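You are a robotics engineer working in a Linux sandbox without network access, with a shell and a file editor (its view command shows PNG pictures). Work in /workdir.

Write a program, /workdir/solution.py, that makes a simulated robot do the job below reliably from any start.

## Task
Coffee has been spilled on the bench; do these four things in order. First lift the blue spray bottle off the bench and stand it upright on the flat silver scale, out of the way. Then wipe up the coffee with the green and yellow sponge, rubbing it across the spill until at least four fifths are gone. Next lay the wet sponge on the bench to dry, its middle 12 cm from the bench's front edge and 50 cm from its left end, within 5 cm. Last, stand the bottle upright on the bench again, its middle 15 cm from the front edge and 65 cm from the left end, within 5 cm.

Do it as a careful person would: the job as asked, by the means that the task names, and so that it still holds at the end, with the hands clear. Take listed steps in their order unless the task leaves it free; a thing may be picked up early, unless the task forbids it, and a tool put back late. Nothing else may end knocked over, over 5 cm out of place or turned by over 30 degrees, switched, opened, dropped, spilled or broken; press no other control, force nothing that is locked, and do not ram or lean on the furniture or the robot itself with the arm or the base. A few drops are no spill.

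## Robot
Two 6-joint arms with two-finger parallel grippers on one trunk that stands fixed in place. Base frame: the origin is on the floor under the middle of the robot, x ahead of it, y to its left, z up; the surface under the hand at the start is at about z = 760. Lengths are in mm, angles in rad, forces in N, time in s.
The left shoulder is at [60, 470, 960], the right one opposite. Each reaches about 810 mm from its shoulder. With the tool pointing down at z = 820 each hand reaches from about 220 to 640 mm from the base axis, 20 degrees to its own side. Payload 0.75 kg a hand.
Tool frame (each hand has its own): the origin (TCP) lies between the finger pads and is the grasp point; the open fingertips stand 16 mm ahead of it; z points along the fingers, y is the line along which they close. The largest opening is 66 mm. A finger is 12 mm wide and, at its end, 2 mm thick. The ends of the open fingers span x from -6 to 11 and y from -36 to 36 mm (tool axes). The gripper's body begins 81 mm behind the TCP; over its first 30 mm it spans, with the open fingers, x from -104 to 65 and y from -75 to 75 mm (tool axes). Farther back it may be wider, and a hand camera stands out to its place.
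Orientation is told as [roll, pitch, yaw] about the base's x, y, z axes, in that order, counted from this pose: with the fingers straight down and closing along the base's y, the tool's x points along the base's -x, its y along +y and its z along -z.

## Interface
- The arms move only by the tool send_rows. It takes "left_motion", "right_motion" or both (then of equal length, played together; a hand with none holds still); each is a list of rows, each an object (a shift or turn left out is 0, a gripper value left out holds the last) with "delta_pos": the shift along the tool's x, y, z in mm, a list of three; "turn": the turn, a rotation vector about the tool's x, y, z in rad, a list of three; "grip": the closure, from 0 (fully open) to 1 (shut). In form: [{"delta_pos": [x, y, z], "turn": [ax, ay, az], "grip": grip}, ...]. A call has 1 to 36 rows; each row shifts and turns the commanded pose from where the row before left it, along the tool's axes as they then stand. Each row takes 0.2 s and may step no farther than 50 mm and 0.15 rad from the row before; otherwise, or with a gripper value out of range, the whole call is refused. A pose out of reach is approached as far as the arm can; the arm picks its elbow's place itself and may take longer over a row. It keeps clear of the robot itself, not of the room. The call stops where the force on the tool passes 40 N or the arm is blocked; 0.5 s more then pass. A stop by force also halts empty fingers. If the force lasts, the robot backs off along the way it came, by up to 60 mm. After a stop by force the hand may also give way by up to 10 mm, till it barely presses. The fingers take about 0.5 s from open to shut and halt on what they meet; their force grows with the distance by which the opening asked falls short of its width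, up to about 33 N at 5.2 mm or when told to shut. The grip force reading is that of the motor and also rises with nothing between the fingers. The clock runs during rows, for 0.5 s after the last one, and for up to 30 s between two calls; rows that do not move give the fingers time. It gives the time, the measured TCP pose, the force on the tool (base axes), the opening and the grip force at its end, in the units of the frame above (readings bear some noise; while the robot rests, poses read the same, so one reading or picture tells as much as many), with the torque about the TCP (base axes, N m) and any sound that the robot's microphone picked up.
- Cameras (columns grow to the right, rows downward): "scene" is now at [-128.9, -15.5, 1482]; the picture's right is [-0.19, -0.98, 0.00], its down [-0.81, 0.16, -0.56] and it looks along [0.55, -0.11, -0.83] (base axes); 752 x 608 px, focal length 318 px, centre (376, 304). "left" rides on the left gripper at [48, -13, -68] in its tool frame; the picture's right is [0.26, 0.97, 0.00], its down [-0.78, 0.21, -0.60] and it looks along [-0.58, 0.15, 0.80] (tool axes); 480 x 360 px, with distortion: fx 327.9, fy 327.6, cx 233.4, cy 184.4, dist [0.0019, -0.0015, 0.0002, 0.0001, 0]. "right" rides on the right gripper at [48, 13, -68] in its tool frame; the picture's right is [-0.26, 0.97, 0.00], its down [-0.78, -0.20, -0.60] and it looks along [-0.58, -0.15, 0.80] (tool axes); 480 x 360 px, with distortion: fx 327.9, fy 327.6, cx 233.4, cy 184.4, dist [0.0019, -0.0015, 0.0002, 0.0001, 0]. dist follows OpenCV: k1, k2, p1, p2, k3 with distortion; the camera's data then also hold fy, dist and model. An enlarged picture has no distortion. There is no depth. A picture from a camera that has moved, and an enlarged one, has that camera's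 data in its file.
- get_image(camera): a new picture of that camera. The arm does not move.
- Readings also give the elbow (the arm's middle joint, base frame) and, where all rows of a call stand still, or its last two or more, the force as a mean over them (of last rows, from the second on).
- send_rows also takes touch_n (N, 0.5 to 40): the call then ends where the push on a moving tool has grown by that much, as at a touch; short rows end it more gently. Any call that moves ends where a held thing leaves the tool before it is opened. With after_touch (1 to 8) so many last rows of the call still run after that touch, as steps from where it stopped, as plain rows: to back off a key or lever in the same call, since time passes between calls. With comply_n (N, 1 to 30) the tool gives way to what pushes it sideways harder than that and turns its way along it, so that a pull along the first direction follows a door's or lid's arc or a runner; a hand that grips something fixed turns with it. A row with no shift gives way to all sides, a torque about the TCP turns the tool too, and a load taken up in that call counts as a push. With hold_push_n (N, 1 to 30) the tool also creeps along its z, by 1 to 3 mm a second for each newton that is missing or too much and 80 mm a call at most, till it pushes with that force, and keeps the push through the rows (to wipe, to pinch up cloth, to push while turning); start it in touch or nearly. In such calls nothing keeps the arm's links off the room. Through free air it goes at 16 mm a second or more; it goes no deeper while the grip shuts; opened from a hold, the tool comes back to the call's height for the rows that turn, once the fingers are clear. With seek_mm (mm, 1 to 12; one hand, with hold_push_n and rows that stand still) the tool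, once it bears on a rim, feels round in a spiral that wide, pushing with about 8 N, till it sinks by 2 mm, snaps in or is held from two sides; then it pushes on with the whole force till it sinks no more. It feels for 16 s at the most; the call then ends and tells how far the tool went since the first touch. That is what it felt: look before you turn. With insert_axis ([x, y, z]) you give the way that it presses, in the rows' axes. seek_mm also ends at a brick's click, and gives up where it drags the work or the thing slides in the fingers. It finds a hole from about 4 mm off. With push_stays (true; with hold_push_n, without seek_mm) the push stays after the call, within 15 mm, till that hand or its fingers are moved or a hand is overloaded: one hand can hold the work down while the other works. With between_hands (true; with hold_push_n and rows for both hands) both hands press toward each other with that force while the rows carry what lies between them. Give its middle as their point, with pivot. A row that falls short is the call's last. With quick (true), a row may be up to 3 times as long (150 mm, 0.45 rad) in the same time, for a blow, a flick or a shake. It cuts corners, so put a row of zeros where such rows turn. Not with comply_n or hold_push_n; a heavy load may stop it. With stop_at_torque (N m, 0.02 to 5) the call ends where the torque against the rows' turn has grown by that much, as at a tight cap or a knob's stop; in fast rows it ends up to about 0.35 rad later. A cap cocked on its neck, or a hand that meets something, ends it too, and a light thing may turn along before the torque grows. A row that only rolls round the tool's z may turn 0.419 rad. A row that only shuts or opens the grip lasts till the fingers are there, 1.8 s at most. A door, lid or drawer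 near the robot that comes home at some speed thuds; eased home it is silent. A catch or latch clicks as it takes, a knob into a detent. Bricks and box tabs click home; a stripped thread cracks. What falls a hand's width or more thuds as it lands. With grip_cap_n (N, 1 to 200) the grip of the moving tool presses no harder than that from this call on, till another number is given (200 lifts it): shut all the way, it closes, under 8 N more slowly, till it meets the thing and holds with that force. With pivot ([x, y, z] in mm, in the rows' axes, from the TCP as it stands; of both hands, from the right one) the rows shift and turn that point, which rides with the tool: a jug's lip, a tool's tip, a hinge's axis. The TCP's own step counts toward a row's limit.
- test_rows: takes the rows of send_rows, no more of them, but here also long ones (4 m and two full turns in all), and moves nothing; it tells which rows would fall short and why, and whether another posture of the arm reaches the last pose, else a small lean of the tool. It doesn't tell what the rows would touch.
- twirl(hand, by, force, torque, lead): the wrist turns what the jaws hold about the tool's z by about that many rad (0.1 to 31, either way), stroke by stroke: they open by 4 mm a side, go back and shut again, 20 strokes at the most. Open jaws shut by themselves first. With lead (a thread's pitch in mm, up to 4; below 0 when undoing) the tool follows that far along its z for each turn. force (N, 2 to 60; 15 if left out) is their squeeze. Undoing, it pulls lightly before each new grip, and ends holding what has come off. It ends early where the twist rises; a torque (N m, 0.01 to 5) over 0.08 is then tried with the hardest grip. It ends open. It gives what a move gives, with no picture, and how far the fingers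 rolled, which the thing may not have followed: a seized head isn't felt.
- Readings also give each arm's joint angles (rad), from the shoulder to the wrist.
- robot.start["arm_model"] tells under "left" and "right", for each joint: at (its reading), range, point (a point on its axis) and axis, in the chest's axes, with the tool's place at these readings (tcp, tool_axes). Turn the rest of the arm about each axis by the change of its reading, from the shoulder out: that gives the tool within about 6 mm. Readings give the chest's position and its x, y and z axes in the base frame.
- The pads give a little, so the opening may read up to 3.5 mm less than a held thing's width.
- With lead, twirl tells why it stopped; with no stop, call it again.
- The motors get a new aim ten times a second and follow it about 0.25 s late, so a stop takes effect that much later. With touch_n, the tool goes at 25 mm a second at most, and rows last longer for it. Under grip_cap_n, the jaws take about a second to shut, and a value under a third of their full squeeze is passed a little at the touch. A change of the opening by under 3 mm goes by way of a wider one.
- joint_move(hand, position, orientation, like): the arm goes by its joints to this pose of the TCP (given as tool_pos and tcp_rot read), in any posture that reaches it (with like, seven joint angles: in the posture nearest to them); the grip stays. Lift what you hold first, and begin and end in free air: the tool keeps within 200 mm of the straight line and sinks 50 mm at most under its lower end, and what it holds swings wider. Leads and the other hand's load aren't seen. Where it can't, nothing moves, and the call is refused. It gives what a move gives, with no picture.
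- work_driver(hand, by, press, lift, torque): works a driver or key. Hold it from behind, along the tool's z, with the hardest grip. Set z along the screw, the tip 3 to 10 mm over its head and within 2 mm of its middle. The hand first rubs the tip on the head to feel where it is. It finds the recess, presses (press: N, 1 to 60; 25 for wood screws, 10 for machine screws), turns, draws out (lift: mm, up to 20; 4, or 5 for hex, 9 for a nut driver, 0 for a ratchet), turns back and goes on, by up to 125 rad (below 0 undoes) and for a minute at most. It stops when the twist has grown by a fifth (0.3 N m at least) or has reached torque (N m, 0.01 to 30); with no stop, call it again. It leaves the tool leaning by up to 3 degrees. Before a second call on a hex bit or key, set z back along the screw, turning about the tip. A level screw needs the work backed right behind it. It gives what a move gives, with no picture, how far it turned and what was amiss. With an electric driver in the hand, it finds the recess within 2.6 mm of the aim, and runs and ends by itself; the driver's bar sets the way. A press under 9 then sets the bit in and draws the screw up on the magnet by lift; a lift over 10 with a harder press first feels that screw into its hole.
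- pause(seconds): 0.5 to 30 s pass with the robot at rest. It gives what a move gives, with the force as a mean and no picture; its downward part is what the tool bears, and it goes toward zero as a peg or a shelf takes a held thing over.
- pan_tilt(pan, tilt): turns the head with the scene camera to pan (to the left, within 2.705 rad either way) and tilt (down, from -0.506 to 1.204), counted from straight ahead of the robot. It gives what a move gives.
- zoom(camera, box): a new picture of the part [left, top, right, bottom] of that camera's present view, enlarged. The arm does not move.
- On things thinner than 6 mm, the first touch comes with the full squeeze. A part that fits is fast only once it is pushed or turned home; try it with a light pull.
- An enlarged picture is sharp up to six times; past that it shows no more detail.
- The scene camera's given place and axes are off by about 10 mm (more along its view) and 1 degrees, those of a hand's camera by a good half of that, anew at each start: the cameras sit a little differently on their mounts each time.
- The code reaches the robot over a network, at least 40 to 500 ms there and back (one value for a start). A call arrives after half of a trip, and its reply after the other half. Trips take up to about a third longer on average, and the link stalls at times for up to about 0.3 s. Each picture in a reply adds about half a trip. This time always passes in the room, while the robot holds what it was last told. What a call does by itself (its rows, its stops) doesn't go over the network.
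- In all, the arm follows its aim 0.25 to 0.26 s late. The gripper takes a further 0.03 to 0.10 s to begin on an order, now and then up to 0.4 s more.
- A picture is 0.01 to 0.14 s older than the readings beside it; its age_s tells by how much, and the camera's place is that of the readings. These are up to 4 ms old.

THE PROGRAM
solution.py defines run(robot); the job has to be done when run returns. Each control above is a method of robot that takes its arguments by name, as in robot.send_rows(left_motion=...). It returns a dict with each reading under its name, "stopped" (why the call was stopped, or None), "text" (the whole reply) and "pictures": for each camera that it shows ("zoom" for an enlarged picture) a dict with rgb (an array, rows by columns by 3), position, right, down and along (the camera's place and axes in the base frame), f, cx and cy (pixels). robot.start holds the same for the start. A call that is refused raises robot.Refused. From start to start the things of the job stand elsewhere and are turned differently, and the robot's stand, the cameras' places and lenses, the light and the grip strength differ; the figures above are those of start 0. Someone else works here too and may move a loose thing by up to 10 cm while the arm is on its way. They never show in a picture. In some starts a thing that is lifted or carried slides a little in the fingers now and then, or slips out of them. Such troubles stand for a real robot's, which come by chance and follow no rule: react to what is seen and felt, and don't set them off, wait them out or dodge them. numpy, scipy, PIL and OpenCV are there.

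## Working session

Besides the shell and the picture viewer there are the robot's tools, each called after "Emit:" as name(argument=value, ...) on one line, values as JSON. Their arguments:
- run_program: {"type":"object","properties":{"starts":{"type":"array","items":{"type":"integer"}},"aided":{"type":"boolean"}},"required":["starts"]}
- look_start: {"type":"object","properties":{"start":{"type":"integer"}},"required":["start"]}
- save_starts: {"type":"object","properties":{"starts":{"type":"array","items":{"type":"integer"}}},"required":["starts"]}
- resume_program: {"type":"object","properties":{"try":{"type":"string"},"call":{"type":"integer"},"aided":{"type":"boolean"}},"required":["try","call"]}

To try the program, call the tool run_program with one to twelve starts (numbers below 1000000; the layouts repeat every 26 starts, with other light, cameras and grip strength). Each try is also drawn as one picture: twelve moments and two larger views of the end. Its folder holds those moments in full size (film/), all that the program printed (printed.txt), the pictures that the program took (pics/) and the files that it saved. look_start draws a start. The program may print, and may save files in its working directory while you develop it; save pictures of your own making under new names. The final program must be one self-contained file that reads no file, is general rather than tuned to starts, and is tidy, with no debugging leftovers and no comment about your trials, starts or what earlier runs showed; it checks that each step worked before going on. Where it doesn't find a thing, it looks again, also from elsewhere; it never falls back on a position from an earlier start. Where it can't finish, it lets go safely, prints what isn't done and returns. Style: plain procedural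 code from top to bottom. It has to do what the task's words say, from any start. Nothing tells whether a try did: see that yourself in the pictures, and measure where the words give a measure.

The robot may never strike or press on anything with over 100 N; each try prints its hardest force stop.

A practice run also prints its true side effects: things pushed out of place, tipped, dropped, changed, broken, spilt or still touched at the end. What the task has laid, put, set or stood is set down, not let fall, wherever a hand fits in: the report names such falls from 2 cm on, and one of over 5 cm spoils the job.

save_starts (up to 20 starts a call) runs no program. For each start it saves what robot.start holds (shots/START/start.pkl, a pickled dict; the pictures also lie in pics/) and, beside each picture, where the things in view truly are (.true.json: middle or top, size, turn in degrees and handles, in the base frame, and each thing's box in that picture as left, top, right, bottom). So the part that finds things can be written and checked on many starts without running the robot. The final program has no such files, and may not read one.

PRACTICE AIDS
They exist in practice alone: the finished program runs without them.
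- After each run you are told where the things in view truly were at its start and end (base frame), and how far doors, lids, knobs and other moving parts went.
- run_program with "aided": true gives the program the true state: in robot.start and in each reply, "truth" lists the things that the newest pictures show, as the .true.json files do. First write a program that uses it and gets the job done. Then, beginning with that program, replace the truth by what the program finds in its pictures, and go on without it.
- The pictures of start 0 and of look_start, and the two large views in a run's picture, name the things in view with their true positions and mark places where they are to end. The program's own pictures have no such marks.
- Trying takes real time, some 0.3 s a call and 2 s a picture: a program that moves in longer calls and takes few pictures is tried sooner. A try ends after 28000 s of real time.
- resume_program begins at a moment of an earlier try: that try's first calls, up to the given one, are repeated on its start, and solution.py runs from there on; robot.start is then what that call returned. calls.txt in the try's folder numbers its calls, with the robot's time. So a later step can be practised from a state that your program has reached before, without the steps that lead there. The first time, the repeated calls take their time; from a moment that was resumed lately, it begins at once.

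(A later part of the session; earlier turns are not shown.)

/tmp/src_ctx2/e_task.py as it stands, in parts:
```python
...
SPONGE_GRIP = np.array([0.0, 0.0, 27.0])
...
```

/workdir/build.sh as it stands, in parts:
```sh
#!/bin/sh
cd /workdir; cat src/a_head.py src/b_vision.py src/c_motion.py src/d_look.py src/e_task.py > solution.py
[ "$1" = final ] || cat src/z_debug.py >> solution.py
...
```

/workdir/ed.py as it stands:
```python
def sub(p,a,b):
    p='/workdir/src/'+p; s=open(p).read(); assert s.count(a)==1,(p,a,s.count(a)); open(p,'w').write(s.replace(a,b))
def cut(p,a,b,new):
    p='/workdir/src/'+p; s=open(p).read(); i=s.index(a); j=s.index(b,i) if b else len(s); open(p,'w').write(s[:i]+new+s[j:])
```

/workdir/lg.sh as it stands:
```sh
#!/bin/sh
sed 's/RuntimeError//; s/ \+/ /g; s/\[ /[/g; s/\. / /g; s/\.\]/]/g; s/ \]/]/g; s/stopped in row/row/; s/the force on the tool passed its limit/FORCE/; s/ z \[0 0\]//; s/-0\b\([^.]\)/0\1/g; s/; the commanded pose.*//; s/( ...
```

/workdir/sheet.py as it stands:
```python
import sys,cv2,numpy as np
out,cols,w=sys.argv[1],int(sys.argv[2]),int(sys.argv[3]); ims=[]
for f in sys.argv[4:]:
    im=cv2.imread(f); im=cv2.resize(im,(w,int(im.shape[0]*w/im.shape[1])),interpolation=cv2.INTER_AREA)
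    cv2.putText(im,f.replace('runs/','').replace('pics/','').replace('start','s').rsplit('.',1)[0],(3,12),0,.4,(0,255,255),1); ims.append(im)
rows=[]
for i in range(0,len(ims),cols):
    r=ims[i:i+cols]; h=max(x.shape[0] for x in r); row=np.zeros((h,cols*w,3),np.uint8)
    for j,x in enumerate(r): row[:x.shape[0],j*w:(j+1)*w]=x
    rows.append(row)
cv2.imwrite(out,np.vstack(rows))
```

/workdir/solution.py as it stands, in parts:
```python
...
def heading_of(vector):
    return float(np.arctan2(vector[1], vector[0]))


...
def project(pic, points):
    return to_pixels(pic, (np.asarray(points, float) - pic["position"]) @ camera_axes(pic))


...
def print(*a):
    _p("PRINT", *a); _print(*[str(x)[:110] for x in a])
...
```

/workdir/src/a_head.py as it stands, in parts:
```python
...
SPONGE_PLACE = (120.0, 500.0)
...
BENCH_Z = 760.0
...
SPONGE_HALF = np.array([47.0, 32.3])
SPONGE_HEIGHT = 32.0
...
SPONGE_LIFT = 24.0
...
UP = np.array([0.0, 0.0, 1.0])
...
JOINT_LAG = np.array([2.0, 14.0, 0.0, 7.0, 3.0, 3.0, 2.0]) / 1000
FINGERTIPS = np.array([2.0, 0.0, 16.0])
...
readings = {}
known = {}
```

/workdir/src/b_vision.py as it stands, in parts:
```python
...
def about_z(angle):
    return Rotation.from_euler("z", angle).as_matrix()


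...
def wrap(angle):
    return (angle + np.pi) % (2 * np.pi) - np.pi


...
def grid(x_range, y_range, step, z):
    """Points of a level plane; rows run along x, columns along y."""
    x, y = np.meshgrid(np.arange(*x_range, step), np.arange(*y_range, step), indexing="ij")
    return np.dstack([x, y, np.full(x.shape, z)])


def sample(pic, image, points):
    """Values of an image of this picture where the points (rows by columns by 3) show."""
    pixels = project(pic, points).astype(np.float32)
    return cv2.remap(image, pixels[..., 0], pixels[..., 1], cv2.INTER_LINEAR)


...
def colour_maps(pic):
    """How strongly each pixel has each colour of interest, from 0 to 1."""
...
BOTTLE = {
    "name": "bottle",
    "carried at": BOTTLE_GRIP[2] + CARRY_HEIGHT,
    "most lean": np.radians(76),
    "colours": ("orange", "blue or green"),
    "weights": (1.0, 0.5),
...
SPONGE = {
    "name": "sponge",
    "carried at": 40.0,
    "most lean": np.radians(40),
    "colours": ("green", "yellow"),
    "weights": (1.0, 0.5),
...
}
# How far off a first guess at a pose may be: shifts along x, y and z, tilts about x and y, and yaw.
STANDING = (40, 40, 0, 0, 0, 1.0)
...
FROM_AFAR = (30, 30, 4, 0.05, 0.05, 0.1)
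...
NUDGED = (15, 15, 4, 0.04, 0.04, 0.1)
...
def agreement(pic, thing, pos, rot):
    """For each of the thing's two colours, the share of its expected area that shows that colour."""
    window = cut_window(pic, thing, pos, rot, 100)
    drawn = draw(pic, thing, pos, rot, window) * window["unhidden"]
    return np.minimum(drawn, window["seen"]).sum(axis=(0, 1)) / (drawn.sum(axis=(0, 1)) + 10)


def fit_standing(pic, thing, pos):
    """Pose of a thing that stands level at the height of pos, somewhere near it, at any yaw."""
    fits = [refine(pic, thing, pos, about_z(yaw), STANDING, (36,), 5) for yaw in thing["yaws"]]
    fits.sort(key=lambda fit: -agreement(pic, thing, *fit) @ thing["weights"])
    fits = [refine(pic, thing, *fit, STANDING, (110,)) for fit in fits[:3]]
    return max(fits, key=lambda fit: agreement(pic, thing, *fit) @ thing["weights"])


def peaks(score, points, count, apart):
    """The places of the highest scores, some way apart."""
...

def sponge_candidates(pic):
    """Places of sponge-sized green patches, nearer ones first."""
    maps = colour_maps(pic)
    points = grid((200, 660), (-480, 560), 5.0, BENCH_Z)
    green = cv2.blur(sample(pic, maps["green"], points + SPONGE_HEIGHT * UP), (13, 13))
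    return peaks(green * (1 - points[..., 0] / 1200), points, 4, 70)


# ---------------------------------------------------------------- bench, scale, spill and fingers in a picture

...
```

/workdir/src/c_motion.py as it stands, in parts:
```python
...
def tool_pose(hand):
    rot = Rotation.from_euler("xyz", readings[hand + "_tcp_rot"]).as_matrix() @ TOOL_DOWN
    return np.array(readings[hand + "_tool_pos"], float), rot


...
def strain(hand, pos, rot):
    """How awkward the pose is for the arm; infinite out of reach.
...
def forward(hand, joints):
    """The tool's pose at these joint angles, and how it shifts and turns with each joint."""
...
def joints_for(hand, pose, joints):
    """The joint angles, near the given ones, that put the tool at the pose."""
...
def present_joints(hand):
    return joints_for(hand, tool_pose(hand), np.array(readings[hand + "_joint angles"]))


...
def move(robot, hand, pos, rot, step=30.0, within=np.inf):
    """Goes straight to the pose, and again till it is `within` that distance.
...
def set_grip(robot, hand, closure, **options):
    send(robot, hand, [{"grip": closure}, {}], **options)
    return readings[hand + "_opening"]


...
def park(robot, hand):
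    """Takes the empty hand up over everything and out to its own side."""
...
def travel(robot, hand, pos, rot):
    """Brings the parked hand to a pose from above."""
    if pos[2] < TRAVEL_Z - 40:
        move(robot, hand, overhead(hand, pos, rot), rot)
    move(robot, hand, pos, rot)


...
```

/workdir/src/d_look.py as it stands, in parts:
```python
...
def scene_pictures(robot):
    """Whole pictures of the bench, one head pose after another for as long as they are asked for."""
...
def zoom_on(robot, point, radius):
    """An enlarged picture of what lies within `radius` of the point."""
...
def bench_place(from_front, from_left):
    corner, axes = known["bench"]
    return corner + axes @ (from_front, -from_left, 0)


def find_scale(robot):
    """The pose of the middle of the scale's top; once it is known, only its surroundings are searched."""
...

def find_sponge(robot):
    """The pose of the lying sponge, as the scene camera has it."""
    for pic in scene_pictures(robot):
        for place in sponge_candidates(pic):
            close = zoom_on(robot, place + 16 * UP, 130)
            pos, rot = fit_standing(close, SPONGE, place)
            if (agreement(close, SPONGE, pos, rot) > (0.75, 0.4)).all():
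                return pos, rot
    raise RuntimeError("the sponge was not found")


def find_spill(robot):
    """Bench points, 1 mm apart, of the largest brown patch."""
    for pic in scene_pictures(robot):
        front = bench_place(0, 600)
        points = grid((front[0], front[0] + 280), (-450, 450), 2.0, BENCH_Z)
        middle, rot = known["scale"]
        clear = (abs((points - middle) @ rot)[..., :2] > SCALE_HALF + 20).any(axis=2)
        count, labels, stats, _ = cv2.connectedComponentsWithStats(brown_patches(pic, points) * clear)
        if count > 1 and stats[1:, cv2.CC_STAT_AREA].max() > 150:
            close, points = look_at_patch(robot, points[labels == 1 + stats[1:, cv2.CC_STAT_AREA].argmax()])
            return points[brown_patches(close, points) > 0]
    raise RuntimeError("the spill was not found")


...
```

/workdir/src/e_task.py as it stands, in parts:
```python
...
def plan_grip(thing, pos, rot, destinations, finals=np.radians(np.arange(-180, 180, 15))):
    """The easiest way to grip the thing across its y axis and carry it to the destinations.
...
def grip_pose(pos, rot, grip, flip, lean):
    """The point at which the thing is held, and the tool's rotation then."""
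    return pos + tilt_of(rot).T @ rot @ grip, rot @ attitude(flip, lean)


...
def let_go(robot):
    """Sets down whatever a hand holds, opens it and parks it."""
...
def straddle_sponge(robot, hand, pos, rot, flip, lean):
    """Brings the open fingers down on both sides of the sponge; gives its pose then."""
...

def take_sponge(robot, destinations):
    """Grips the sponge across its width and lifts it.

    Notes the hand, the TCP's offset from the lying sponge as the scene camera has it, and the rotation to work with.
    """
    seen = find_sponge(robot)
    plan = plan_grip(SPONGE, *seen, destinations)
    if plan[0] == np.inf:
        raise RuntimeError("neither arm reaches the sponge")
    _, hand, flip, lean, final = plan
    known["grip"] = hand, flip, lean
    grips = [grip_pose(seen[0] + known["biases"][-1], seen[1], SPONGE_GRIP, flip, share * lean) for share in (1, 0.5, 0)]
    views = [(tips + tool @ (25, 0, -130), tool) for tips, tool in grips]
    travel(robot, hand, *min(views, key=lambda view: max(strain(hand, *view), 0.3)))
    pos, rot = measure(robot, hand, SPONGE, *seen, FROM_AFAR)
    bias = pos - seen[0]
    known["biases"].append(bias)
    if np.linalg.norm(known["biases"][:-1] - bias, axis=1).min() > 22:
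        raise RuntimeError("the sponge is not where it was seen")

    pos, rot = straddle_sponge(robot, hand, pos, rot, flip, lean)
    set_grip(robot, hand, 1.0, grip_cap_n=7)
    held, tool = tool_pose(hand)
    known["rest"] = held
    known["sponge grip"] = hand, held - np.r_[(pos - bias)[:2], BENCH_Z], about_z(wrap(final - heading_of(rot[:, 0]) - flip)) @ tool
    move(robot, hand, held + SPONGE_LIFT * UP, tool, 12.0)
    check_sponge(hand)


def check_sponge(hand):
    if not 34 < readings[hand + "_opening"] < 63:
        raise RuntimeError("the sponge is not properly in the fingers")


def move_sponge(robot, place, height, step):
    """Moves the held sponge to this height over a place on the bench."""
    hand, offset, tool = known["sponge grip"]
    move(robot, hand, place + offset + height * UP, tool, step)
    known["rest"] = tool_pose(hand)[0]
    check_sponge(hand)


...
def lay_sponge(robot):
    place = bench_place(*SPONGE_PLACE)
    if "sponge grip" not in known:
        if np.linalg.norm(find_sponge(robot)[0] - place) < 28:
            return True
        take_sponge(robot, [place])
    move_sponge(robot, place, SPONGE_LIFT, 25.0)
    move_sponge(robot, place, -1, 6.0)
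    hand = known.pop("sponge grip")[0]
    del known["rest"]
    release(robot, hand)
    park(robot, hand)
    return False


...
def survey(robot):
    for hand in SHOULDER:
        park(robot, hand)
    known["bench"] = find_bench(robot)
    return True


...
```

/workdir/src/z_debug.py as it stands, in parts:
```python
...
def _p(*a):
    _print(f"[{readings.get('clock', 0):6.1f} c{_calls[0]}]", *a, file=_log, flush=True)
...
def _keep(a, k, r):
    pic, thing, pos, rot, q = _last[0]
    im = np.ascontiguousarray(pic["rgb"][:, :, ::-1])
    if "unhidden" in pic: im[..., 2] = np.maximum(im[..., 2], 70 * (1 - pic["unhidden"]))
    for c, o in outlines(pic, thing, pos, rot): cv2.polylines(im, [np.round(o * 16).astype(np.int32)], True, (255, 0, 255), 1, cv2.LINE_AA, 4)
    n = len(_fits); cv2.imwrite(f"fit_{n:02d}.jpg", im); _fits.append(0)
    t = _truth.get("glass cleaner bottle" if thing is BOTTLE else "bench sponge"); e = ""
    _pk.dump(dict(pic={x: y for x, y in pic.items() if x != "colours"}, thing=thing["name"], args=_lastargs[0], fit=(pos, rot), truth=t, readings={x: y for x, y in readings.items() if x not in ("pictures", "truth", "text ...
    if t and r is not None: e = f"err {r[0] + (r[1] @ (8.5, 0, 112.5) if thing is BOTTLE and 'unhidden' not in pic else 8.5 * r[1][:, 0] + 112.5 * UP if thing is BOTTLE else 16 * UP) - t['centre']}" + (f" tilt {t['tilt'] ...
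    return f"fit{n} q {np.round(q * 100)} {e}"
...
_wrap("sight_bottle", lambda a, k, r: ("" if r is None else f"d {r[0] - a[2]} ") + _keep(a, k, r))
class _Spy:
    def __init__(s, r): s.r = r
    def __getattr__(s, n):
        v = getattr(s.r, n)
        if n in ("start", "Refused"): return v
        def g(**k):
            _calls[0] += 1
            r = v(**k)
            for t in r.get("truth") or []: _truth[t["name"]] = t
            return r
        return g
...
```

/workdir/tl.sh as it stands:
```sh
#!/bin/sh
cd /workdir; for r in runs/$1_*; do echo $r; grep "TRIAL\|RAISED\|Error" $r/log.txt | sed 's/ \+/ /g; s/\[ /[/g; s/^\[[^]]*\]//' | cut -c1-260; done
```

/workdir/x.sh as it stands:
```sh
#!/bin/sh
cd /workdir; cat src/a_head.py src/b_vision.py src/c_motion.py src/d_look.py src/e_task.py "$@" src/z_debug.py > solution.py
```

```bash
cd /workdir && ./lg.sh 025_start1 | sed -n '9,200p' | grep -v "TRIAL\|set_grip" | cut -c1-150 | tail -42; python3 sheet.py /tmp/s.png 4 330 runs/025_start1/fit_0[2568].jpg runs/025_start1/fit_1[12].jpg runs/025_start12/fit_13.jpg runs/025_start19/fit_16.jpg
```

```text
[29.5 c13] measure -> ([389.2 137.8 760.6], <yaw 46.4 z [-0.5 1]>) d [-13.6 16.3 0.6] in tool [-34.4 -24 110.8] fit1 q [98 77] err [-4.8 5.8 0.6]
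[33.3 c14] move l at [405 135.8 829.3] err [2.4 0.2 -3.2] rot 0.4 w 535 F [-20 13 2] op 66.0
[33.3 c15] measure -> ([395.3 131.5 762.9], <yaw 45.9 z [-0.1 1.5]>) d [6.1 -6.3 2.2] in tool [11.6 4.9 33.7] fit2 q [100 0] err [1.3 -0.5 2.9]
[38.5 c19] move l at [407.5 130.1 828.5] err [-1.2 0.8 -2.2] rot 0.5 w 542 F [-1 0 -8] op 66.0
[41.8 c21] move l at [409.7 128.9 808.6] err [1 -0.4 -1.1] rot 0.4 w 542 F [2 -2 4] op 66.0
[47.3 c23] measure -> ([379.4 148.1 763], <yaw 44.8 z [-1.5 1.2]>) d [-1.5 2.7 0.5] in tool [-6.3 -1 0.8] fit3 q [88 94] err [0.4 1.1 2]
[49.7 c24] move l at [384.1 153.8 788.1] err [-0.2 0.1 -0.2] rot 0.2 w 463 F [17 -8 -8] op 66.0
[53.2 c27] move l at [382.7 154.9 809.9] err [-1.2 1 -2.7] rot 0.2 w 462 F [-3 2 -10] op 50.8
[54.5 c29] move l at [394.2 142.7 815.8] err [-0.1 -0.8 6] rot 0.8 w 476 F [-15 10 2] op 50.8
[56.8 c30] move l at [394.7 141.7 788.1] err [0.4 -1.8 3.3] rot 0.5 w 478 F [-13 7 8] op 50.8
[59.7 c32] move l at [416 165.8 836.1] err [-0.3 0 -7.2] rot 1.1 w 490 F [-3 0 -10] op 65.8
[61.4 c34] move l at [466 194.6 872.4] err [3.9 -1.2 9.2] rot 1.1 w 515 F [-21 7 0] op 65.8
[61.4 c35] measure -> ([430.8 160.6 771.2], <yaw 46.5 z [4.4 6.6]>) d [41.6 22.8 10.6] in tool [-0.3 -7.5 84.4] fit4 q [99 10] err [-23.2 -17.4 -48.8]
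[64.9 c36] move l at [447.9 160.6 848.7] err [2.7 0.6 6.7] rot 1.0 w 559 F [-25 12 2] op 65.8
[64.9 c37] measure -> ([419 140.3 775.2], <yaw 45.4 z [5.7 7.5]>) d [-11.8 -20.3 4.1] in tool [2.7 2.9 54.3] fit5 q [88 72] err [-9 -5.7 -24.8]
[67.6 c38] move l at [435.4 138.2 842] err [1.8 -1.5 0.2] rot 0.5 w 561 F [-14 8 4] op 65.8
[73.0 c42] move l at [433.6 139.6 818.8] err [0 -0.1 -2] rot 0.3 w 559 F [20 -10 -8] op 65.9
[78.5 c44] measure -> ([396.8 147.5 767.4], <yaw 46.2 z [4.8 6.5]>) d [-7.9 -6.8 -7.4] in tool [-5.9 -0.7 20] fit6 q [71 86] err [0.8 4.5 6.4]
[82.6 c46] move l at [402.5 153.9 790.9] err [-0.7 -0.6 -0.6] rot 0.4 w 485 F [-1 2 5] op 65.9
[86.6 c49] move l at [400.2 155.1 806.5] err [-2.2 1.7 -7.9] rot 0.8 w 484 F [15 -7 -10] op 50.6
[87.9 c51] move l at [393.3 144.7 809.6] err [-1 1.2 -0.2] rot 0.5 w 477 F [17 -9 -7] op 50.6
[90.0 c52] move l at [395.2 142.6 792.7] err [0.9 -0.9 7.9] rot 0.7 w 476 F [-10 8 6] op 50.6
[92.9 c54] move l at [413.7 166 840.3] err [-2.4 -0.2 -8.8] rot 1.1 w 487 F [-3 0 -10] op 65.6
[94.6 c56] move l at [461.1 196.2 871.2] err [-1 0.4 8] rot 0.8 w 511 F [-18 7 1] op 65.6
[94.6 c57] measure -> ([381.3 143 761], <yaw 48.9 z [-0.9 1.3]>) d [-7.9 5.2 0.4] in tool [-30.8 -30.1 116] fit7 q [98 76] err [-4.7 7 1]
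[98.0 c58] move l at [397.5 141.4 832.4] err [2.8 -0.1 -0.6] rot 0.3 w 520 F [-19 11 2] op 65.6
[98.0 c59] measure -> ([386.4 135.4 762.5], <yaw 49.1 z [-0.6 1.8]>) d [5 -7.6 1.4] in tool [12.1 5.2 37.8] fit8 q [99 0] err [0.4 -0.6 2.5]
[102.8 c63] move l at [397.5 135.3 825.7] err [-2.3 1.2 -4.6] rot 0.6 w 524 F [-3 2 -10] op 65.6
[107.9 c67] move l at [399.5 134.7 806] err [-0.3 0.6 -3.3] rot 0.4 w 524 F [-7 5 -6] op 65.6
[113.3 c69] measure -> ([372.3 145.5 763.9], <yaw 48.5 z [-1.7 1.8]>) d [1 -3 2] in tool [-5.7 1.1 7.1] fit9 q [91 88] err [-1.7 -0.5 2.9]
[115.2 c70] move l at [377.6 151.8 791] err [0.7 0.2 1.9] rot 0.5 w 449 F [3 -1 5] op 65.6
[119.3 c73] move l at [375 152 808] err [-1.6 -0.3 -5] rot 0.5 w 448 F [2 -2 -9] op 50.6
[120.7 c75] move l at [394.3 144.5 813.8] err [0 1 4] rot 0.6 w 475 F [-16 9 3] op 50.6
[122.9 c76] move l at [396.8 142 788.9] err [2.5 -1.5 4.1] rot 0.4 w 479 F [-15 10 8] op 50.8
[125.8 c78] move l at [418.8 164.9 836.9] err [1.1 -1.2 -6.4] rot 0.6 w 492 F [-2 0 -9] op 65.8
[127.3 c80] move l at [464 194.6 868.4] err [1.9 -1.2 5.2] rot 1.0 w 513 F [-17 6 -1] op 65.8
[127.3 c81] measure -> ([389.5 146.5 761], <yaw 47.9 z [-0.8 1.1]>) d [0.3 8.8 0.3] in tool [-26.1 -29.3 109.6] fit10 q [99 79] err [-4.5 6.5 1]
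[130.6 c82] move l at [406.3 146.6 839.1] err [3.5 1.8 6.2] rot 1.0 w 524 F [-16 10 2] op 65.8
[130.6 c83] measure -> ([393.4 139.1 762.4], <yaw 47.9 z [-0.6 1.7]>) d [3.9 -7.5 1.5] in tool [13.8 6.2 44.6] fit11 q [100 0] err [-0.6 -0.9 2.4]
[132.3 c84] move l at [405.9 137.2 830] err [-0.9 -0.2 -0.3] rot 0.4 w 532 F [-18 11 3] op 65.8
[134.5 c85] move l at [405.5 137.2 809.5] err [-1.3 -0.2 0.2] rot 0.8 w 532 F [1 -1 4] op 65.8
[140.0 c87] measure RAISED ('the sponge is not where it was seen') fit12 q [50 56] 
```

View /tmp/s.png

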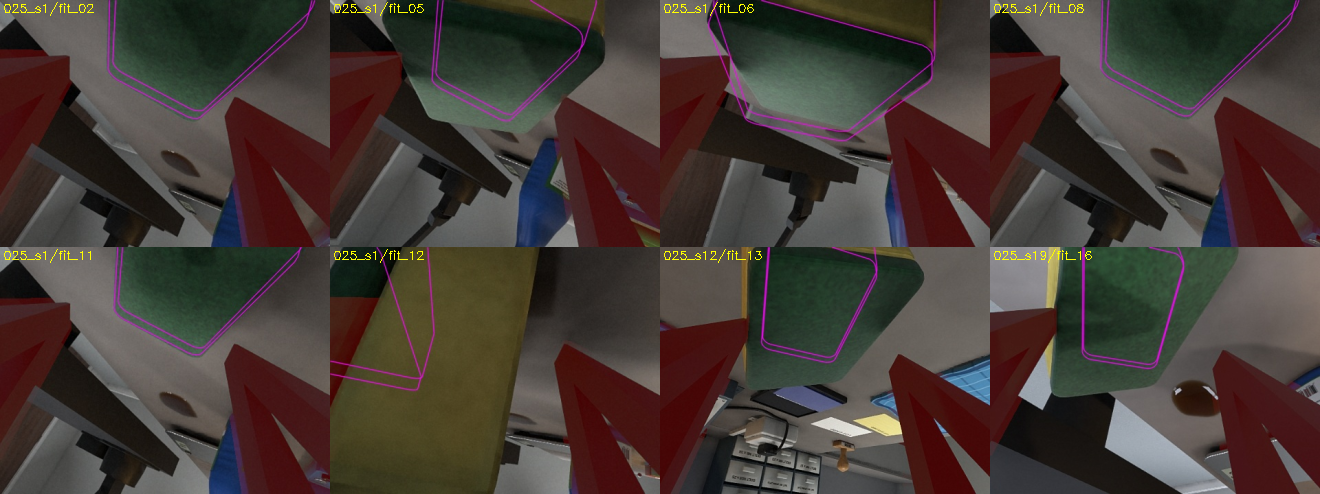

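```bash
cd /workdir && python3 - <<'EOF'
from ed import *
sub('b_vision.py', '''# How far off a first guess''', '''# The sponge standing on a long edge, with its yellow side toward y.
SPONGE_ON_EDGE = {
    **SPONGE,
    "yaws": BOTTLE["yaws"],
    "parts": [(colour, points[:, (0, 2, 1)] * (1, -1, 1) + (0, SPONGE_HEIGHT / 2, SPONGE_HALF[1]))
              for colour, points in SPONGE["parts"]],
}
# How far off a first guess''')
cut('b_vision.py', 'def sponge_candidates', '# ---------------------------------------------------------------- bench, scale', '''def sponge_candidates(pic):
    """Places of sponge-sized green or yellow patches, greener and nearer ones first."""
    maps = colour_maps(pic)
    points = grid((200, 660), (-480, 560), 5.0, BENCH_Z)
    colour = cv2.blur(sample(pic, maps["green"] + 0.5 * maps["yellow"], points + SPONGE_HEIGHT * UP), (13, 13))
    return peaks(colour * (1 - points[..., 0] / 900), points, 5, 70)


''')
cut('d_look.py', 'def find_sponge', 'def find_spill', '''def find_sponge(robot):
    """The sponge's shape, flat or on edge, and its pose as the scene camera has it."""
    for pic in scene_pictures(robot):
        for place in sponge_candidates(pic):
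            close = zoom_on(robot, place + 16 * UP, 130)
            for shape, least in ((SPONGE, (0.75, 0.4)), (SPONGE_ON_EDGE, (0.5, 0.6))):
                pose = fit_standing(close, shape, place)
                if (agreement(close, shape, *pose) > least).all():
                    return shape, pose
    raise RuntimeError("the sponge was not found")


''')
EOF
./build.sh final; cat t26.py | head -30; ls shots | head -40 | tr '\n' ' '; ls runs/019_start1/pics | tail -12; ls runs/016_start0/pics | tail -8;  ls runs/017_start19/pics | tail -8
```

```text
exec(open('t14.py').read().split("if __name__")[0])
import pickle,sys,glob
ims=[]
for f in sorted(glob.glob('runs/01[67]*/fit_*.pkl')):
    d=pickle.load(open(f,'rb'))
    if d['thing']!='bottle' or 'unhidden' in d['pic'] or tuple(d['args'][2]) not in (HANGING,): continue
    readings.update(d['readings']); hand=min(SHOULDER,key=lambda h:readings[h+'_opening']); pic=d['pic']
    zoom_on=lambda *a:pic
    r=sight_bottle(None,hand,*d['args']); t=d['truth']
    e=lambda r:f"{r[0]+r[1]@(8.5,0,112.5)-t['centre']} {np.degrees(r[1][:2,2])}"
    print(f[5:-4],'old',e(d['fit']),'new',e(r) if r else None,'true tilt',t.get('tilt'))
    if f[5:-4] in ('017_start10/fit_04','017_start19/fit_05','017_start10/fit_16'):
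        im=np.ascontiguousarray(pic['rgb'][...,::-1]); im[...,2]=np.maximum(im[...,2],70*(1-pic['unhidden']))
        for c,o in outlines(pic,BOTTLE,*r): cv2.polylines(im,[np.round(o).astype(np.int32)],True,(255,0,255))
        ims.append(cv2.resize(im,(420,340)))
cv2.imwrite('/tmp/s.png',np.hstack(ims))
0 1 10 11 12 13 14 15 16 17 18 19 2 20 21 22 23 24 25 3 4 5 6 7 8 9 224_zoom.json
224_zoom.png
226_scene.json
226_scene.png
227_zoom.json
227_zoom.png
228_zoom.json
228_zoom.png
229_zoom.json
229_zoom.png
230_zoom.json
230_zoom.png
163_zoom.json
163_zoom.png
165_scene.json
165_scene.png
166_zoom.json
166_zoom.png
167_zoom.json
167_zoom.png
202_zoom.json
202_zoom.png
204_scene.json
204_scene.png
205_zoom.json
205_zoom.png
206_zoom.json
206_zoom.png
```

```bash
cd /workdir && cat > t27.py <<'EOF'
import json, glob, pickle, sys
from PIL import Image
exec(open('solution.py').read())
np.set_printoptions(precision=1, suppress=True, linewidth=200)
def load(f):
    j = json.load(open(f[:-4] + '.json')); p = {k: np.array(v) if isinstance(v, list) else v for k, v in j.items()}
    p['rgb'] = np.array(Image.open(f).convert('RGB')); return p
if __name__ == '__main__':
    for run in ('019_start1', '016_start0', '017_start19'):
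        scenes = sorted(glob.glob(f'runs/{run}/pics/*_scene.png'))
        pic = load(scenes[-3]); cands = sponge_candidates(pic)
        print(run, [c[:2].tolist() for c in cands])
        n = int(scenes[-3].split('/')[-1][:3])
        close = load(f'runs/{run}/pics/{n + 1:03d}_zoom.png')
        for c in cands[:2]:
            for shape in (SPONGE, SPONGE_ON_EDGE):
                px = project(close, c)
                if (px < 0).any() or (px > close['rgb'].shape[1::-1]).any(): src = pic
                else: src = close
                pose = fit_standing(src, shape, c)
                print('   ', c[:2], src is close, shape is SPONGE, pose[0], round(np.degrees(heading_of(pose[1][:, 0]))), np.round(100 * agreement(src, shape, *pose)))
    ranks = []
    for f in sorted(glob.glob('runs/*/fit_*.pkl')):
        pass
    for n in range(26):
        st = pickle.load(open(f'shots/{n}/start.pkl', 'rb')); pic = st['pictures']['scene']
        tr = json.load(open(glob.glob(f'shots/{n}/pics/*scene.true.json')[0]))
        tr = tr if isinstance(tr, list) else tr.get('things', tr)
        sp = [t for t in tr if t['name'] == 'bench sponge']
        if not sp: ranks.append('-'); continue
        d = [np.linalg.norm(c[:2] - sp[0]['centre'][:2]) for c in sponge_candidates(pic)]
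        ranks.append(int(np.argmin(d)) if min(d) < 45 else 'x')
    print(ranks)
EOF
python3 t27.py
```

```text
019_start1 [[325.0, -120.0], [655.0, -455.0], [530.0, -470.0], [535.0, -375.0]]
    [ 325. -120.] True True [ 318. -126.  760.] 89 [62.  6.]
    [ 325. -120.] True False [ 324.6 -122.1  760. ] -75 [97. 76.]
    [ 655. -455.] False True [ 646.9 -454.4  760. ] 55 [36. 16.]
    [ 655. -455.] False False [ 657.9 -453.3  760. ] -60 [40. 45.]
016_start0 [[615.0, -480.0], [345.0, 170.0], [615.0, -410.0]]
    [ 615. -480.] True True [ 625.5 -442.4  760. ] 84 [57.  6.]
    [ 615. -480.] True False [ 633.  -442.6  760. ] -82 [54. 15.]
    [345. 170.] False True [365.8 180.4 760. ] 16 [ 9. 35.]
    [345. 170.] False False [354.6 170.2 760. ] 174 [73. 54.]
017_start19 [[615.0, -300.0], [370.0, 210.0], [565.0, -250.0]]
    [ 615. -300.] True True [ 641.3 -308.4  760. ] 178 [59. 24.]
    [ 615. -300.] True False [ 627.5 -299.1  760. ] 7 [78. 33.]
    [370. 210.] False True [377.2 220.9 760. ] 69 [25. 13.]
    [370. 210.] False False [377.8 208.9 760. ] -136 [67. 46.]
[0, 0, 0, 0, 0, 0, 0, 0, 0, 0, 0, 0, 0, 0, 0, 0, 0, 0, 0, 0, 0, 0, 0, 0, 0, 0]
```

```bash
cd /workdir && python3 - <<'EOF'
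from ed import *
sub('d_look.py', '(SPONGE_ON_EDGE, (0.5, 0.6))', '(SPONGE_ON_EDGE, (0.55, 0.55))')
cut('e_task.py', 'def take_sponge', 'def check_sponge', '''def tip_sponge(robot, hand, pos, rot, flip, lean):
    """Lays a sponge that stands on its edge flat, by a push from its green side."""
    tips, tool = grip_pose(pos, rot, 50 * UP, flip, lean)
    tcp = tips - tool @ FINGERTIPS
    move(robot, hand, tcp + 35 * UP, tool, 12.0)
    move(robot, hand, tcp, tool, 8.0, within=4.0)
    move(robot, hand, tcp + 60 * about_z(heading_of(rot[:, 1]))[:, 0], tool, 5.0)
    park(robot, hand)


def take_sponge(robot, destinations):
    """Grips the sponge across its width and lifts it.

    Notes the hand, the TCP's offset from the lying sponge as the scene camera has it, and the rotation to work with.
    """
    shape, seen = find_sponge(robot)
    plan = plan_grip(SPONGE, *seen, destinations)
    if plan[0] == np.inf:
        raise RuntimeError("neither arm reaches the sponge")
    _, hand, flip, lean, final = plan
    known["grip"] = hand, flip, lean
    grips = [grip_pose(seen[0] + known["biases"][-1], seen[1], SPONGE_GRIP, flip, share * lean) for share in (1, 0.5, 0)]
    views = [(tips + tool @ (25, 0, -130), tool) for tips, tool in grips]
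    travel(robot, hand, *min(views, key=lambda view: max(strain(hand, *view), 0.3)))
    pos, rot = measure(robot, hand, shape, *seen, FROM_AFAR)
    if shape is SPONGE_ON_EDGE:
        tip_sponge(robot, hand, pos, rot, flip, lean)
        raise RuntimeError("the sponge stood on its edge")
    bias = pos - seen[0]
    known["biases"].append(bias)
    if np.linalg.norm(known["biases"][:-1] - bias, axis=1).min() > 22:
        raise RuntimeError("the sponge is not where it was seen")

    pos, rot = straddle_sponge(robot, hand, pos, rot, flip, lean)
    set_grip(robot, hand, 1.0, grip_cap_n=7)
    held, tool = tool_pose(hand)
    known["rest"] = held
    known["sponge grip"] = hand, held - np.r_[(pos - bias)[:2], BENCH_Z], about_z(wrap(final - heading_of(rot[:, 0]) - flip)) @ tool
    move(robot, hand, held + SPONGE_LIFT * UP, tool, 12.0)
    check_sponge(hand)


''')
sub('e_task.py', '''        if np.linalg.norm(find_sponge(robot)[0] - place) < 28:
            return True''', '''        shape, (pos, _) = find_sponge(robot)
        if shape is SPONGE and np.linalg.norm(pos - place) < 28:
            return True''')
sub('z_debug.py', 'class _Spy:', '''_follow = follow; _jlog = []
def follow(robot, hand, poses):
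    j0, l0 = present_joints(hand), known.get(hand + " lead", 0 * JOINT_LAG); path = [j0]
    for pose in poses: path.append(joints_for(hand, pose, path[-1]))
    _follow(robot, hand, poses)
    _jlog.append(dict(hand=hand, path=np.array(path), lead=l0, end=present_joints(hand), pose=poses[-1], got=tool_pose(hand), opening=readings[hand + "_opening"], force=readings[hand + "_wrist_force"], call=_calls[0], J=forward(hand, path[-1])[2]))
    _pk.dump(_jlog, open("joints.pkl", "wb"))
class _Spy:''')
sub('z_debug.py', '''    if t and r is not None: e =''', '''    if r is not None and isinstance(r[0], dict): r = r[1]
    if t and r is not None: e =''')
EOF
cat > exp/e11.py <<'EOF'
def tr():
    t = _truth.get("bench sponge"); return np.array(t["centre"]), t["top_z"]
def st(robot, hand):
    robot.get_image(camera=hand); c, top = tr(); return f"z{c[2]:.0f}+{top - c[2]:.0f}"
_m = measure; _notes = []
def measure(robot, hand, thing, pos, rot, spread):
    r = _m(robot, hand, thing, pos, rot, spread)
    if spread is NUDGED:
        tcp, tool = tool_pose(hand); c, top = tr()
        _notes.append(f"passed z{c[2]:.0f}+{top - c[2]:.0f} yaw {np.degrees(Rotation.from_matrix(rot.T @ r[1]).as_rotvec())[2]:.0f} tips {np.round([((tcp + tool @ (2, s * 33, 16)) - r[0]) @ r[1][:, 2] for s in (1, -1)])}")
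    return r
def leave(robot, hand, mode):
    set_grip(robot, hand, 0.0)
    pos, tool = tool_pose(hand)
    if mode == 0: move(robot, hand, pos + 36 * UP, tool, 6.0)
    else: follow(robot, hand, [(pos + 1.5 * k * UP + (2.0, 3.5)[mode - 1] * np.sin(k * np.pi / 2) * tool[:, 1], tool) for k in range(25)])
def run(robot):
    readings.update(robot.start); known.update(arms=robot.start["arm_model"], biases=[np.zeros(3)], failed=[])
    survey(robot); known["scale"] = find_scale(robot)
    spill = find_spill(robot); home = find_sponge(robot)[1][0]
    for trial in range(12):
        _notes.clear()
        try:
            take_sponge(robot, [spill.mean(axis=0), bench_place(*SPONGE_PLACE)])
            hand, offset, tool = known["sponge grip"]
            if trial % 2 == 0: known["sponge grip"] = hand, offset, tool_pose(hand)[1]
            place = home if trial % 2 == 0 else bench_place(*SPONGE_PLACE) + (0, 30, 0)
            move_sponge(robot, place, SPONGE_LIFT, 25.0); move_sponge(robot, place, -1, 6.0)
            low = tool_pose(hand); _notes.append("set " + st(robot, hand)); c0 = tr()[0]
            for _ in range(3):
                leave(robot, hand, trial % 3); _notes.append(f"mode{trial % 3} " + st(robot, hand) + f" moved {np.linalg.norm((tr()[0] - c0)[:2]):.0f}")
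                if tr()[1] < 794: break
                move(robot, hand, *low, 6.0)
            known.pop("sponge grip"); known.pop("rest"); park(robot, hand)
            _p("TRIAL", trial, f"lean {np.degrees(known['grip'][2]):.0f}", " | ".join(_notes))
        except RuntimeError as e:
            _p("TRIAL", trial, "FAILED", e, _notes); let_go(robot)
EOF
./x.sh exp/e11.py
```

```text
(no output)
```

Emit:
run_program(starts=[1,12], aided=true)

```text
start 1: the program ran to its end; ended at 538 s after 250 calls; force stops 0; side effects: none; picture: runs/026_start1/film.png
truly, at the start (base frame, mm): glass cleaner bottle middle [422.0, -81.0, 872.0], turned -65.0 degrees; flat digital scale pan top [378.0, -300.0, 778.0], turned -90.0 degrees; bench sponge middle [394.0, 132.0, 776.0]; bench front top [410.0, -450.0, 760.0], turned -90.0 degrees; glass cleaner bottle trigger middle [409.0, -54.0, 940.0], turned to -0.0 degrees (shut 0.0, open 20.0); flat digital scale middle [360.0, -300.0, 769.0], turned -90.0 degrees; flat digital scale tare button middle [274.0, -355.0, 779.0], slid to -0.0 (shut 0.0, open 2.0); pen middle [525.0, 0.0, 765.0], turned -94.0 degrees; ink pad middle [528.0, 210.0, 767.0], turned -90.0 degrees; count key middle [625.0, 81.0, 804.0], slid to -0.0 (shut 0.0, open 4.0); undersize washer middle [519.0, -222.0, 765.0], turned -90.0 degrees; black hex nut middle [520.0, -183.0, 767.0], turned -70.0 degrees; measure key middle [625.0, 27.0, 804.0], slid to -0.0 (shut 0.0, open 4.0); blue goods tray middle [540.0, -180.0, 771.0], turned -90.0 degrees; add to lot key middle [625.0, -27.0, 804.0], slid to -0.0 (shut 0.0, open 4.0); ink pad lid middle [602.0, 210.0, 765.0], turned to 182.0 degrees (shut 0.0, open 182.0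)
truly, at the end (base frame, mm): glass cleaner bottle middle [422.0, -81.0, 872.0], turned -65.0 degrees; flat digital scale pan top [378.0, -300.0, 778.0], turned -90.0 degrees; bench sponge middle [332.0, 76.0, 776.0]; bench front top [410.0, -450.0, 760.0], turned -90.0 degrees; blue dust cloth middle [350.0, 389.0, 764.0], its own corners [[234.0, 493.0, 764.0], [245.0, 276.0, 763.0], [463.0, 287.0, 767.0], [453.0, 502.0, 765.0]], 100% lying open; flat digital scale tare button middle [274.0, -355.0, 779.0], slid to -0.0 (shut 0.0, open 2.0); flat digital scale middle [360.0, -300.0, 769.0], turned -90.0 degrees; old yellow lot card middle [528.0, 420.0, 760.0], its own corners [[493.0, 485.0, 760.0], [487.0, 358.0, 760.0], [563.0, 354.0, 760.0], [569.0, 481.0, 760.0]], 100% lying open; red reject tray middle [594.0, -512.0, 774.0], turned -90.0 degrees; green pass tray middle [594.0, -435.0, 774.0], turned -90.0 degrees; ink pad middle [528.0, 210.0, 767.0], turned -90.0 degrees; white lot card middle [620.0, 380.0, 760.0], turned -86.0 degrees
truly, parts that move: glass cleaner bottle trigger turns from 0 (shut) to 20 (open) degrees: -0 at the start, -0 to -0 on the way, -0 at the end; flat digital scale tare button slides from 0 (shut) to 2 (open) mm: -0 at the start, -0 to -0 on the way, -0 at the end; count key slides from 0 (shut) to 4 (open) mm: -0 at the start, -0 to -0 on the way, -0 at the end; measure key slides from 0 (shut) to 4 (open) mm: -0 at the start, -0 to -0 on the way, -0 at the end; add to lot key slides from 0 (shut) to 4 (open) mm: -0 at the start, -0 to -0 on the way, -0 at the end; ink pad lid turns from 0 (shut) to 182 (open) degrees: 182 at the start, 182 to 182 on the way, 182 at the end; main switch turns from -22 (shut) to 22 (open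) degrees: 22 at the start, 22 to 22 on the way, 22 at the end; back light switch turns from -22 (shut) to 22 (open) degrees: 22 at the start, 22 to 22 on the way, 22 at the end

start 12: the program ran to its end; ended at 701 s after 309 calls; force stops 0; side effects: none; picture: runs/026_start12/film.png
truly, at the start (base frame, mm): glass cleaner bottle middle [408.0, -126.0, 872.0], turned 93.0 degrees; flat digital scale pan top [378.0, -300.0, 778.0], turned -90.0 degrees; bench sponge middle [398.0, 77.0, 776.0]; bench front top [410.0, -450.0, 760.0], turned -90.0 degrees; glass cleaner bottle trigger middle [410.0, -156.0, 940.0], turned to -0.0 degrees (shut 0.0, open 20.0); flat digital scale middle [360.0, -300.0, 769.0], turned -90.0 degrees; pen middle [525.0, 0.0, 765.0], turned -94.0 degrees; green pass tray middle [594.0, -435.0, 774.0], turned -90.0 degrees; undersize washer middle [519.0, -222.0, 765.0], turned -90.0 degrees; flat digital scale tare button middle [274.0, -355.0, 779.0], slid to -0.0 (shut 0.0, open 2.0); hex nut middle [702.0, -361.0, 823.0], turned -78.0 degrees; ink pad middle [528.0, 210.0, 767.0], turned -90.0 degrees; red reject tray middle [594.0, -512.0, 774.0], turned -90.0 degrees; long hex bolt middle [715.0, -350.0, 825.0], turned 6.0 degrees; small washer middle [715.0, -381.0, 821.0], turned -90.0 degrees; black hex nut middle [520.0, -183.0, 767.0], turned -70.0 degrees
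truly, at the end (base frame, mm): glass cleaner bottle middle [408.0, -126.0, 872.0], turned 93.0 degrees; flat digital scale pan top [378.0, -300.0, 778.0], turned -90.0 degrees; bench sponge middle [342.0, 77.0, 776.0]; bench front top [410.0, -450.0, 760.0], turned -90.0 degrees; blue dust cloth middle [350.0, 389.0, 764.0], its own corners [[234.0, 493.0, 764.0], [245.0, 276.0, 763.0], [463.0, 287.0, 767.0], [453.0, 502.0, 765.0]], 100% lying open; flat digital scale tare button middle [274.0, -355.0, 779.0], slid to -0.0 (shut 0.0, open 2.0); flat digital scale middle [360.0, -300.0, 769.0], turned -90.0 degrees; old yellow lot card middle [528.0, 420.0, 760.0], its own corners [[493.0, 485.0, 760.0], [487.0, 358.0, 760.0], [563.0, 354.0, 760.0], [569.0, 481.0, 760.0]], 100% lying open; glass cleaner bottle trigger middle [410.0, -156.0, 940.0], turned to -0.0 degrees (shut 0.0, open 20.0); red reject tray middle [594.0, -512.0, 774.0], turned -90.0 degrees; green pass tray middle [594.0, -435.0, 774.0], turned -90.0 degrees; white lot card middle [620.0, 380.0, 760.0], turned -86.0 degrees; ink pad middle [528.0, 210.0, 767.0], turned -90.0 degrees
truly, parts that move: glass cleaner bottle trigger turns from 0 (shut) to 20 (open) degrees: -0 at the start, -0 to -0 on the way, -0 at the end; flat digital scale tare button slides from 0 (shut) to 2 (open) mm: -0 at the start, -0 to -0 on the way, -0 at the end; count key slides from 0 (shut) to 4 (open) mm: -0 at the start, -0 to -0 on the way, -0 at the end; measure key slides from 0 (shut) to 4 (open) mm: -0 at the start, -0 to -0 on the way, -0 at the end; add to lot key slides from 0 (shut) to 4 (open) mm: -0 at the start, -0 to -0 on the way, -0 at the end; main switch turns from -22 (shut) to 22 (open) degrees: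 22 at the start, 22 to 22 on the way, 22 at the end; ink pad lid turns from 0 (shut) to 182 (open) degrees: 182 at the start, 182 to 182 on the way, 182 at the end; clear lot key slides from 0 (shut) to 4 (open) mm: -0 at the start, -0 to -0 on the way, -0 at the end
```

```bash
cd /workdir && ./tl.sh 026
```

```text
runs/026_start1
 TRIAL 0 lean 35 passed z776+16 yaw -1 tips [13. 14.] | set z777+16 | mode0 z776+16 moved 1
 measure RAISED RuntimeError('the sponge is not where it was seen') fit8 q [0. 44.] 
 TRIAL 1 FAILED the sponge is not where it was seen []
 TRIAL 2 FAILED the sponge stood on its edge []
 measure RAISED RuntimeError('the sponge is not where it was seen') fit14 q [8. 58.] 
 TRIAL 3 FAILED the sponge is not where it was seen []
 TRIAL 4 FAILED the sponge stood on its edge []
 TRIAL 5 lean 35 passed z776+16 yaw -1 tips [13. 15.] | set z783+17 | mode2 z776+16 moved 2
 TRIAL 6 lean 30 passed z780+21 yaw -3 tips [11. 13.] | set z781+22 | mode0 z792+19 moved 1 | mode0 z776+16 moved 1
 measure RAISED RuntimeError('the sponge is not where it was seen') fit28 q [0. 59.] 
 TRIAL 7 FAILED the sponge is not where it was seen []
 TRIAL 8 FAILED the sponge stood on its edge []
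 TRIAL 9 lean 35 passed z779+19 yaw -4 tips [12. 14.] | set z781+18 | mode0 z776+16 moved 2
 TRIAL 10 lean 30 passed z776+16 yaw -0 tips [24. 23.] | set z776+16 | mode1 z776+16 moved 2
 TRIAL 11 lean 30 passed z776+16 yaw 1 tips [17. 17.] | set z783+16 | mode2 z776+16 moved 2
runs/026_start12
 TRIAL 0 FAILED the sponge is not where it was seen []
 TRIAL 1 lean 25 passed z776+16 yaw 6 tips [20. 20.] | set z783+17 | mode1 z776+16 moved 1
 TRIAL 2 lean 25 passed z777+16 yaw 1 tips [23. 23.] | set z776+16 | mode2 z776+16 moved 1
 TRIAL 3 lean 25 passed z776+16 yaw 0 tips [20. 20.] | set z779+16 | mode0 z776+16 moved 2
 TRIAL 4 lean 25 passed z776+16 yaw 1 tips [24. 25.] | set z776+16 | mode1 z776+16 moved 1
 TRIAL 5 lean 25 passed z776+16 yaw 0 tips [21. 21.] | set z780+16 | mode2 z788+26 moved 9 | mode2 z776+16 moved 6
 TRIAL 6 lean 25 passed z776+16 yaw 2 tips [17. 17.] | set z776+16 | mode0 z779+18 moved 1 | mode0 z776+16 moved 1
 TRIAL 7 lean 25 passed z778+17 yaw 2 tips [25. 25.] | set z780+17 | mode1 z788+26 moved 8 | mode1 z776+16 moved 16
 TRIAL 8 lean 25 passed z777+16 yaw 1 tips [25. 25.] | set z776+16 | mode2 z776+16 moved 0
 TRIAL 9 lean 25 passed z776+16 yaw -0 tips [20. 21.] | set z777+17 | mode0 z786+20 moved 2 | mode0 z787+25 moved 7 | mode0 z776+16 moved 4
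 TRIAL 10 lean 25 passed z776+16 yaw 0 tips [25. 25.] | set z777+16 | mode1 z776+16 moved 0
 TRIAL 11 lean 25 passed z776+16 yaw 1 tips [28. 28.] | set z779+17 | mode2 z787+25 moved 8 | mode2 z776+16 moved 3
```

```bash
cd /workdir && cat > t28.py <<'EOF'
import pickle, sys, numpy as np
np.set_printoptions(precision=1, suppress=True, linewidth=200)
LAG = np.array([2.0, 14.0, 0.0, 7.0, 3.0, 3.0, 2.0]) / 1000
for run in sys.argv[1:]:
    log = pickle.load(open(f'runs/{run}/joints.pkl', 'rb'))
    print(run, len(log))
    for j in (0, 1, 3, 4, 5, 6):
        rev, same = [], []
        for a, b in zip(log, log[1:]):
            if a['hand'] != b['hand']: continue
            da, db = np.diff(a['path'][:, j]), np.diff(b['path'][:, j])
            if abs(db.sum()) < 0.95 * abs(db).sum() or not 1.5 * LAG[j] < abs(db.sum()) < 0.25: continue
            moved = a['end'][j] - a['path'][max(0, len(a['path']) // 2 - 1), j]
            if abs(moved) < 0.004 or abs(b['lead'][j]) < 0.3 * LAG[j]: continue
            s = np.sign(db.sum())
            lost = s * (b['path'][-1, j] + s * LAG[j] - b['lead'][j] - b['end'][j]) * 1000
            reach = np.linalg.norm(b['pose'][0][:2] - (60, 470))
            (rev if s * moved < 0 else same).append((lost, reach, s))
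        rev, same = np.array(rev), np.array(same)
        f = lambda x: f"n {len(x)} {np.percentile(x[:, 0], (15, 50, 85))}" if len(x) else '-'
        print(' joint', j, '2*LAG', 2000 * LAG[j], 'reversal', f(rev), 'same', f(same), 'up/down', [round(np.median(rev[rev[:, 2] == s, 0]), 1) for s in (1, -1) if len(rev) and (rev[:, 2] == s).any()])
EOF
python3 t28.py 026_start1 026_start12; ./lg.sh 026_start1 | grep -B5 "RAISED" | cut -c1-140
```

```text
026_start1 143
 joint 0 2*LAG 4.0 reversal n 13 [0.7 2.8 7.7] same n 20 [-1.2  1.1  3.8] up/down [np.float64(3.7), np.float64(2.5)]
 joint 1 2*LAG 28.0 reversal n 28 [34.3 38.7 44.7] same n 33 [-3.5  0.6  3.6] up/down [np.float64(38.6), np.float64(38.7)]
 joint 3 2*LAG 14.0 reversal n 10 [14.3 16.8 18.1] same n 15 [-6.9 -2.1  2.8] up/down [np.float64(16.0), np.float64(17.3)]
 joint 4 2*LAG 6.0 reversal n 32 [-2.5  4.3 28. ] same n 22 [-10.7   0.8   5.6] up/down [np.float64(5.3), np.float64(4.1)]
 joint 5 2*LAG 6.0 reversal n 27 [ 3.9  8.9 13.1] same n 26 [-6.2 -0.9  5.2] up/down [np.float64(8.9), np.float64(9.0)]
 joint 6 2*LAG 4.0 reversal n 30 [-0.9  8.3 16.3] same n 30 [-14.5   1.1   5.3] up/down [np.float64(7.4), np.float64(9.2)]
026_start12 186
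 joint 0 2*LAG 4.0 reversal n 25 [3.3 5.8 7.4] same n 14 [-3.3 -1.6  0.6] up/down [np.float64(6.2), np.float64(5.8)]
 joint 1 2*LAG 28.0 reversal n 48 [34.1 36.8 39.1] same n 37 [-4.5 -1.7  1.6] up/down [np.float64(37.3), np.float64(36.4)]
 joint 3 2*LAG 14.0 reversal n 19 [ 8.5 12.9 14.6] same n 6 [-10.1  -0.7   7.1] up/down [np.float64(10.9), np.float64(13.0)]
 joint 4 2*LAG 6.0 reversal n 51 [-6.2  3.9 16.2] same n 51 [-10.1   0.6  10.9] up/down [np.float64(4.0), np.float64(2.1)]
 joint 5 2*LAG 6.0 reversal n 49 [-1.9  3.7 10. ] same n 29 [-6.6  0.7  6.5] up/down [np.float64(3.0), np.float64(6.3)]
 joint 6 2*LAG 4.0 reversal n 54 [-8.8  2.5 12.9] same n 56 [-10.8   0.7  12.5] up/down [np.float64(1.7), np.float64(3.0)]
[84.5 c41] measure -> ([383.9 139.3 761], <yaw 54.4 z [-0.5 1.2]>) d [-16.2 12.1 1] in tool [-40.3 -1.4 118.2] fit6 q [98 68] err [-7.1 2.3 
[88.8 c42] move l at [397 139.1 830.8] err [-0.4 0 -2] rot 0.3 w 510 F [-18 11 3] op 65.8
[88.8 c43] measure -> ([392.2 134.6 762.9], <yaw 53.8 z [-0.6 1.4]>) d [8.3 -4.7 1.9] in tool [15.3 7.9 32.2] fit7 q [100 0] err [1.2 -2.4 2
[90.4 c44] move l at [405.4 133.8 830.8] err [-0.3 -0.5 0.1] rot 0.2 w 522 F [-20 12 3] op 65.8
[92.5 c45] move l at [405 134 808.4] err [-0.7 -0.3 -1.3] rot 0.6 w 522 F [4 -2 4] op 65.8
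[98.0 c47] measure RAISED ('the sponge is not where it was seen') fit8 q [0 44] 
--
[160.3 c68] measure -> ([392.7 135.4 761.2], <yaw 52.5 z [-0.6 1.2]>) d [-16.1 12.8 1.2] in tool [-35.7 -2.7 112.2] fit12 q [98 73] err [-7.
[163.7 c69] move l at [406.6 135.9 832] err [0.4 1.2 -1.1] rot 0.4 w 525 F [-19 12 1] op 65.8
[163.7 c70] measure -> ([400.8 131.2 763.2], <yaw 52.0 z [-0.6 1.6]>) d [8.2 -4.2 2] in tool [15 7.9 33.5] fit13 q [100 0] err [0.8 -1.8 3.2
[165.3 c71] move l at [413 130.5 829.8] err [-1.4 0 -1.2] rot 0.4 w 534 F [-20 12 2] op 65.8
[167.2 c72] move l at [413.3 131 808.4] err [-1.1 0.5 -1.6] rot 0.7 w 534 F [-3 1 6] op 65.8
[172.7 c74] measure RAISED ('the sponge is not where it was seen') fit14 q [8 58] 
--
[332.4 c142] measure -> ([386.1 119 760.4], <yaw 106.3 z [-1.1 -0.5]>) d [-14.8 3.4 0.4] in tool [-36.1 -3 114.9] fit26 q [98 68] err [-5.9 
[335.9 c143] move l at [394.2 129.7 829.6] err [-0.5 0.3 -2.7] rot 0.3 w 408 F [-14 9 4] op 65.8
[335.9 c144] measure -> ([395 123.2 762.5], <yaw 105.7 z [-1.4 -0.2]>) d [8.9 4.2 2.1] in tool [14.1 8 31.9] fit27 q [99 0] err [3 -2.8 2.5]
[337.7 c145] move l at [403.6 133.1 828.4] err [0 -0.4 -2] rot 0.6 w 415 F [-15 7 3] op 65.8
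[339.6 c146] move l at [403.2 132.7 808.2] err [-0.4 -0.8 -1.2] rot 0.8 w 415 F [0 1 5] op 65.8
[345.1 c148] measure RAISED ('the sponge is not where it was seen') fit28 q [0 59] 
```

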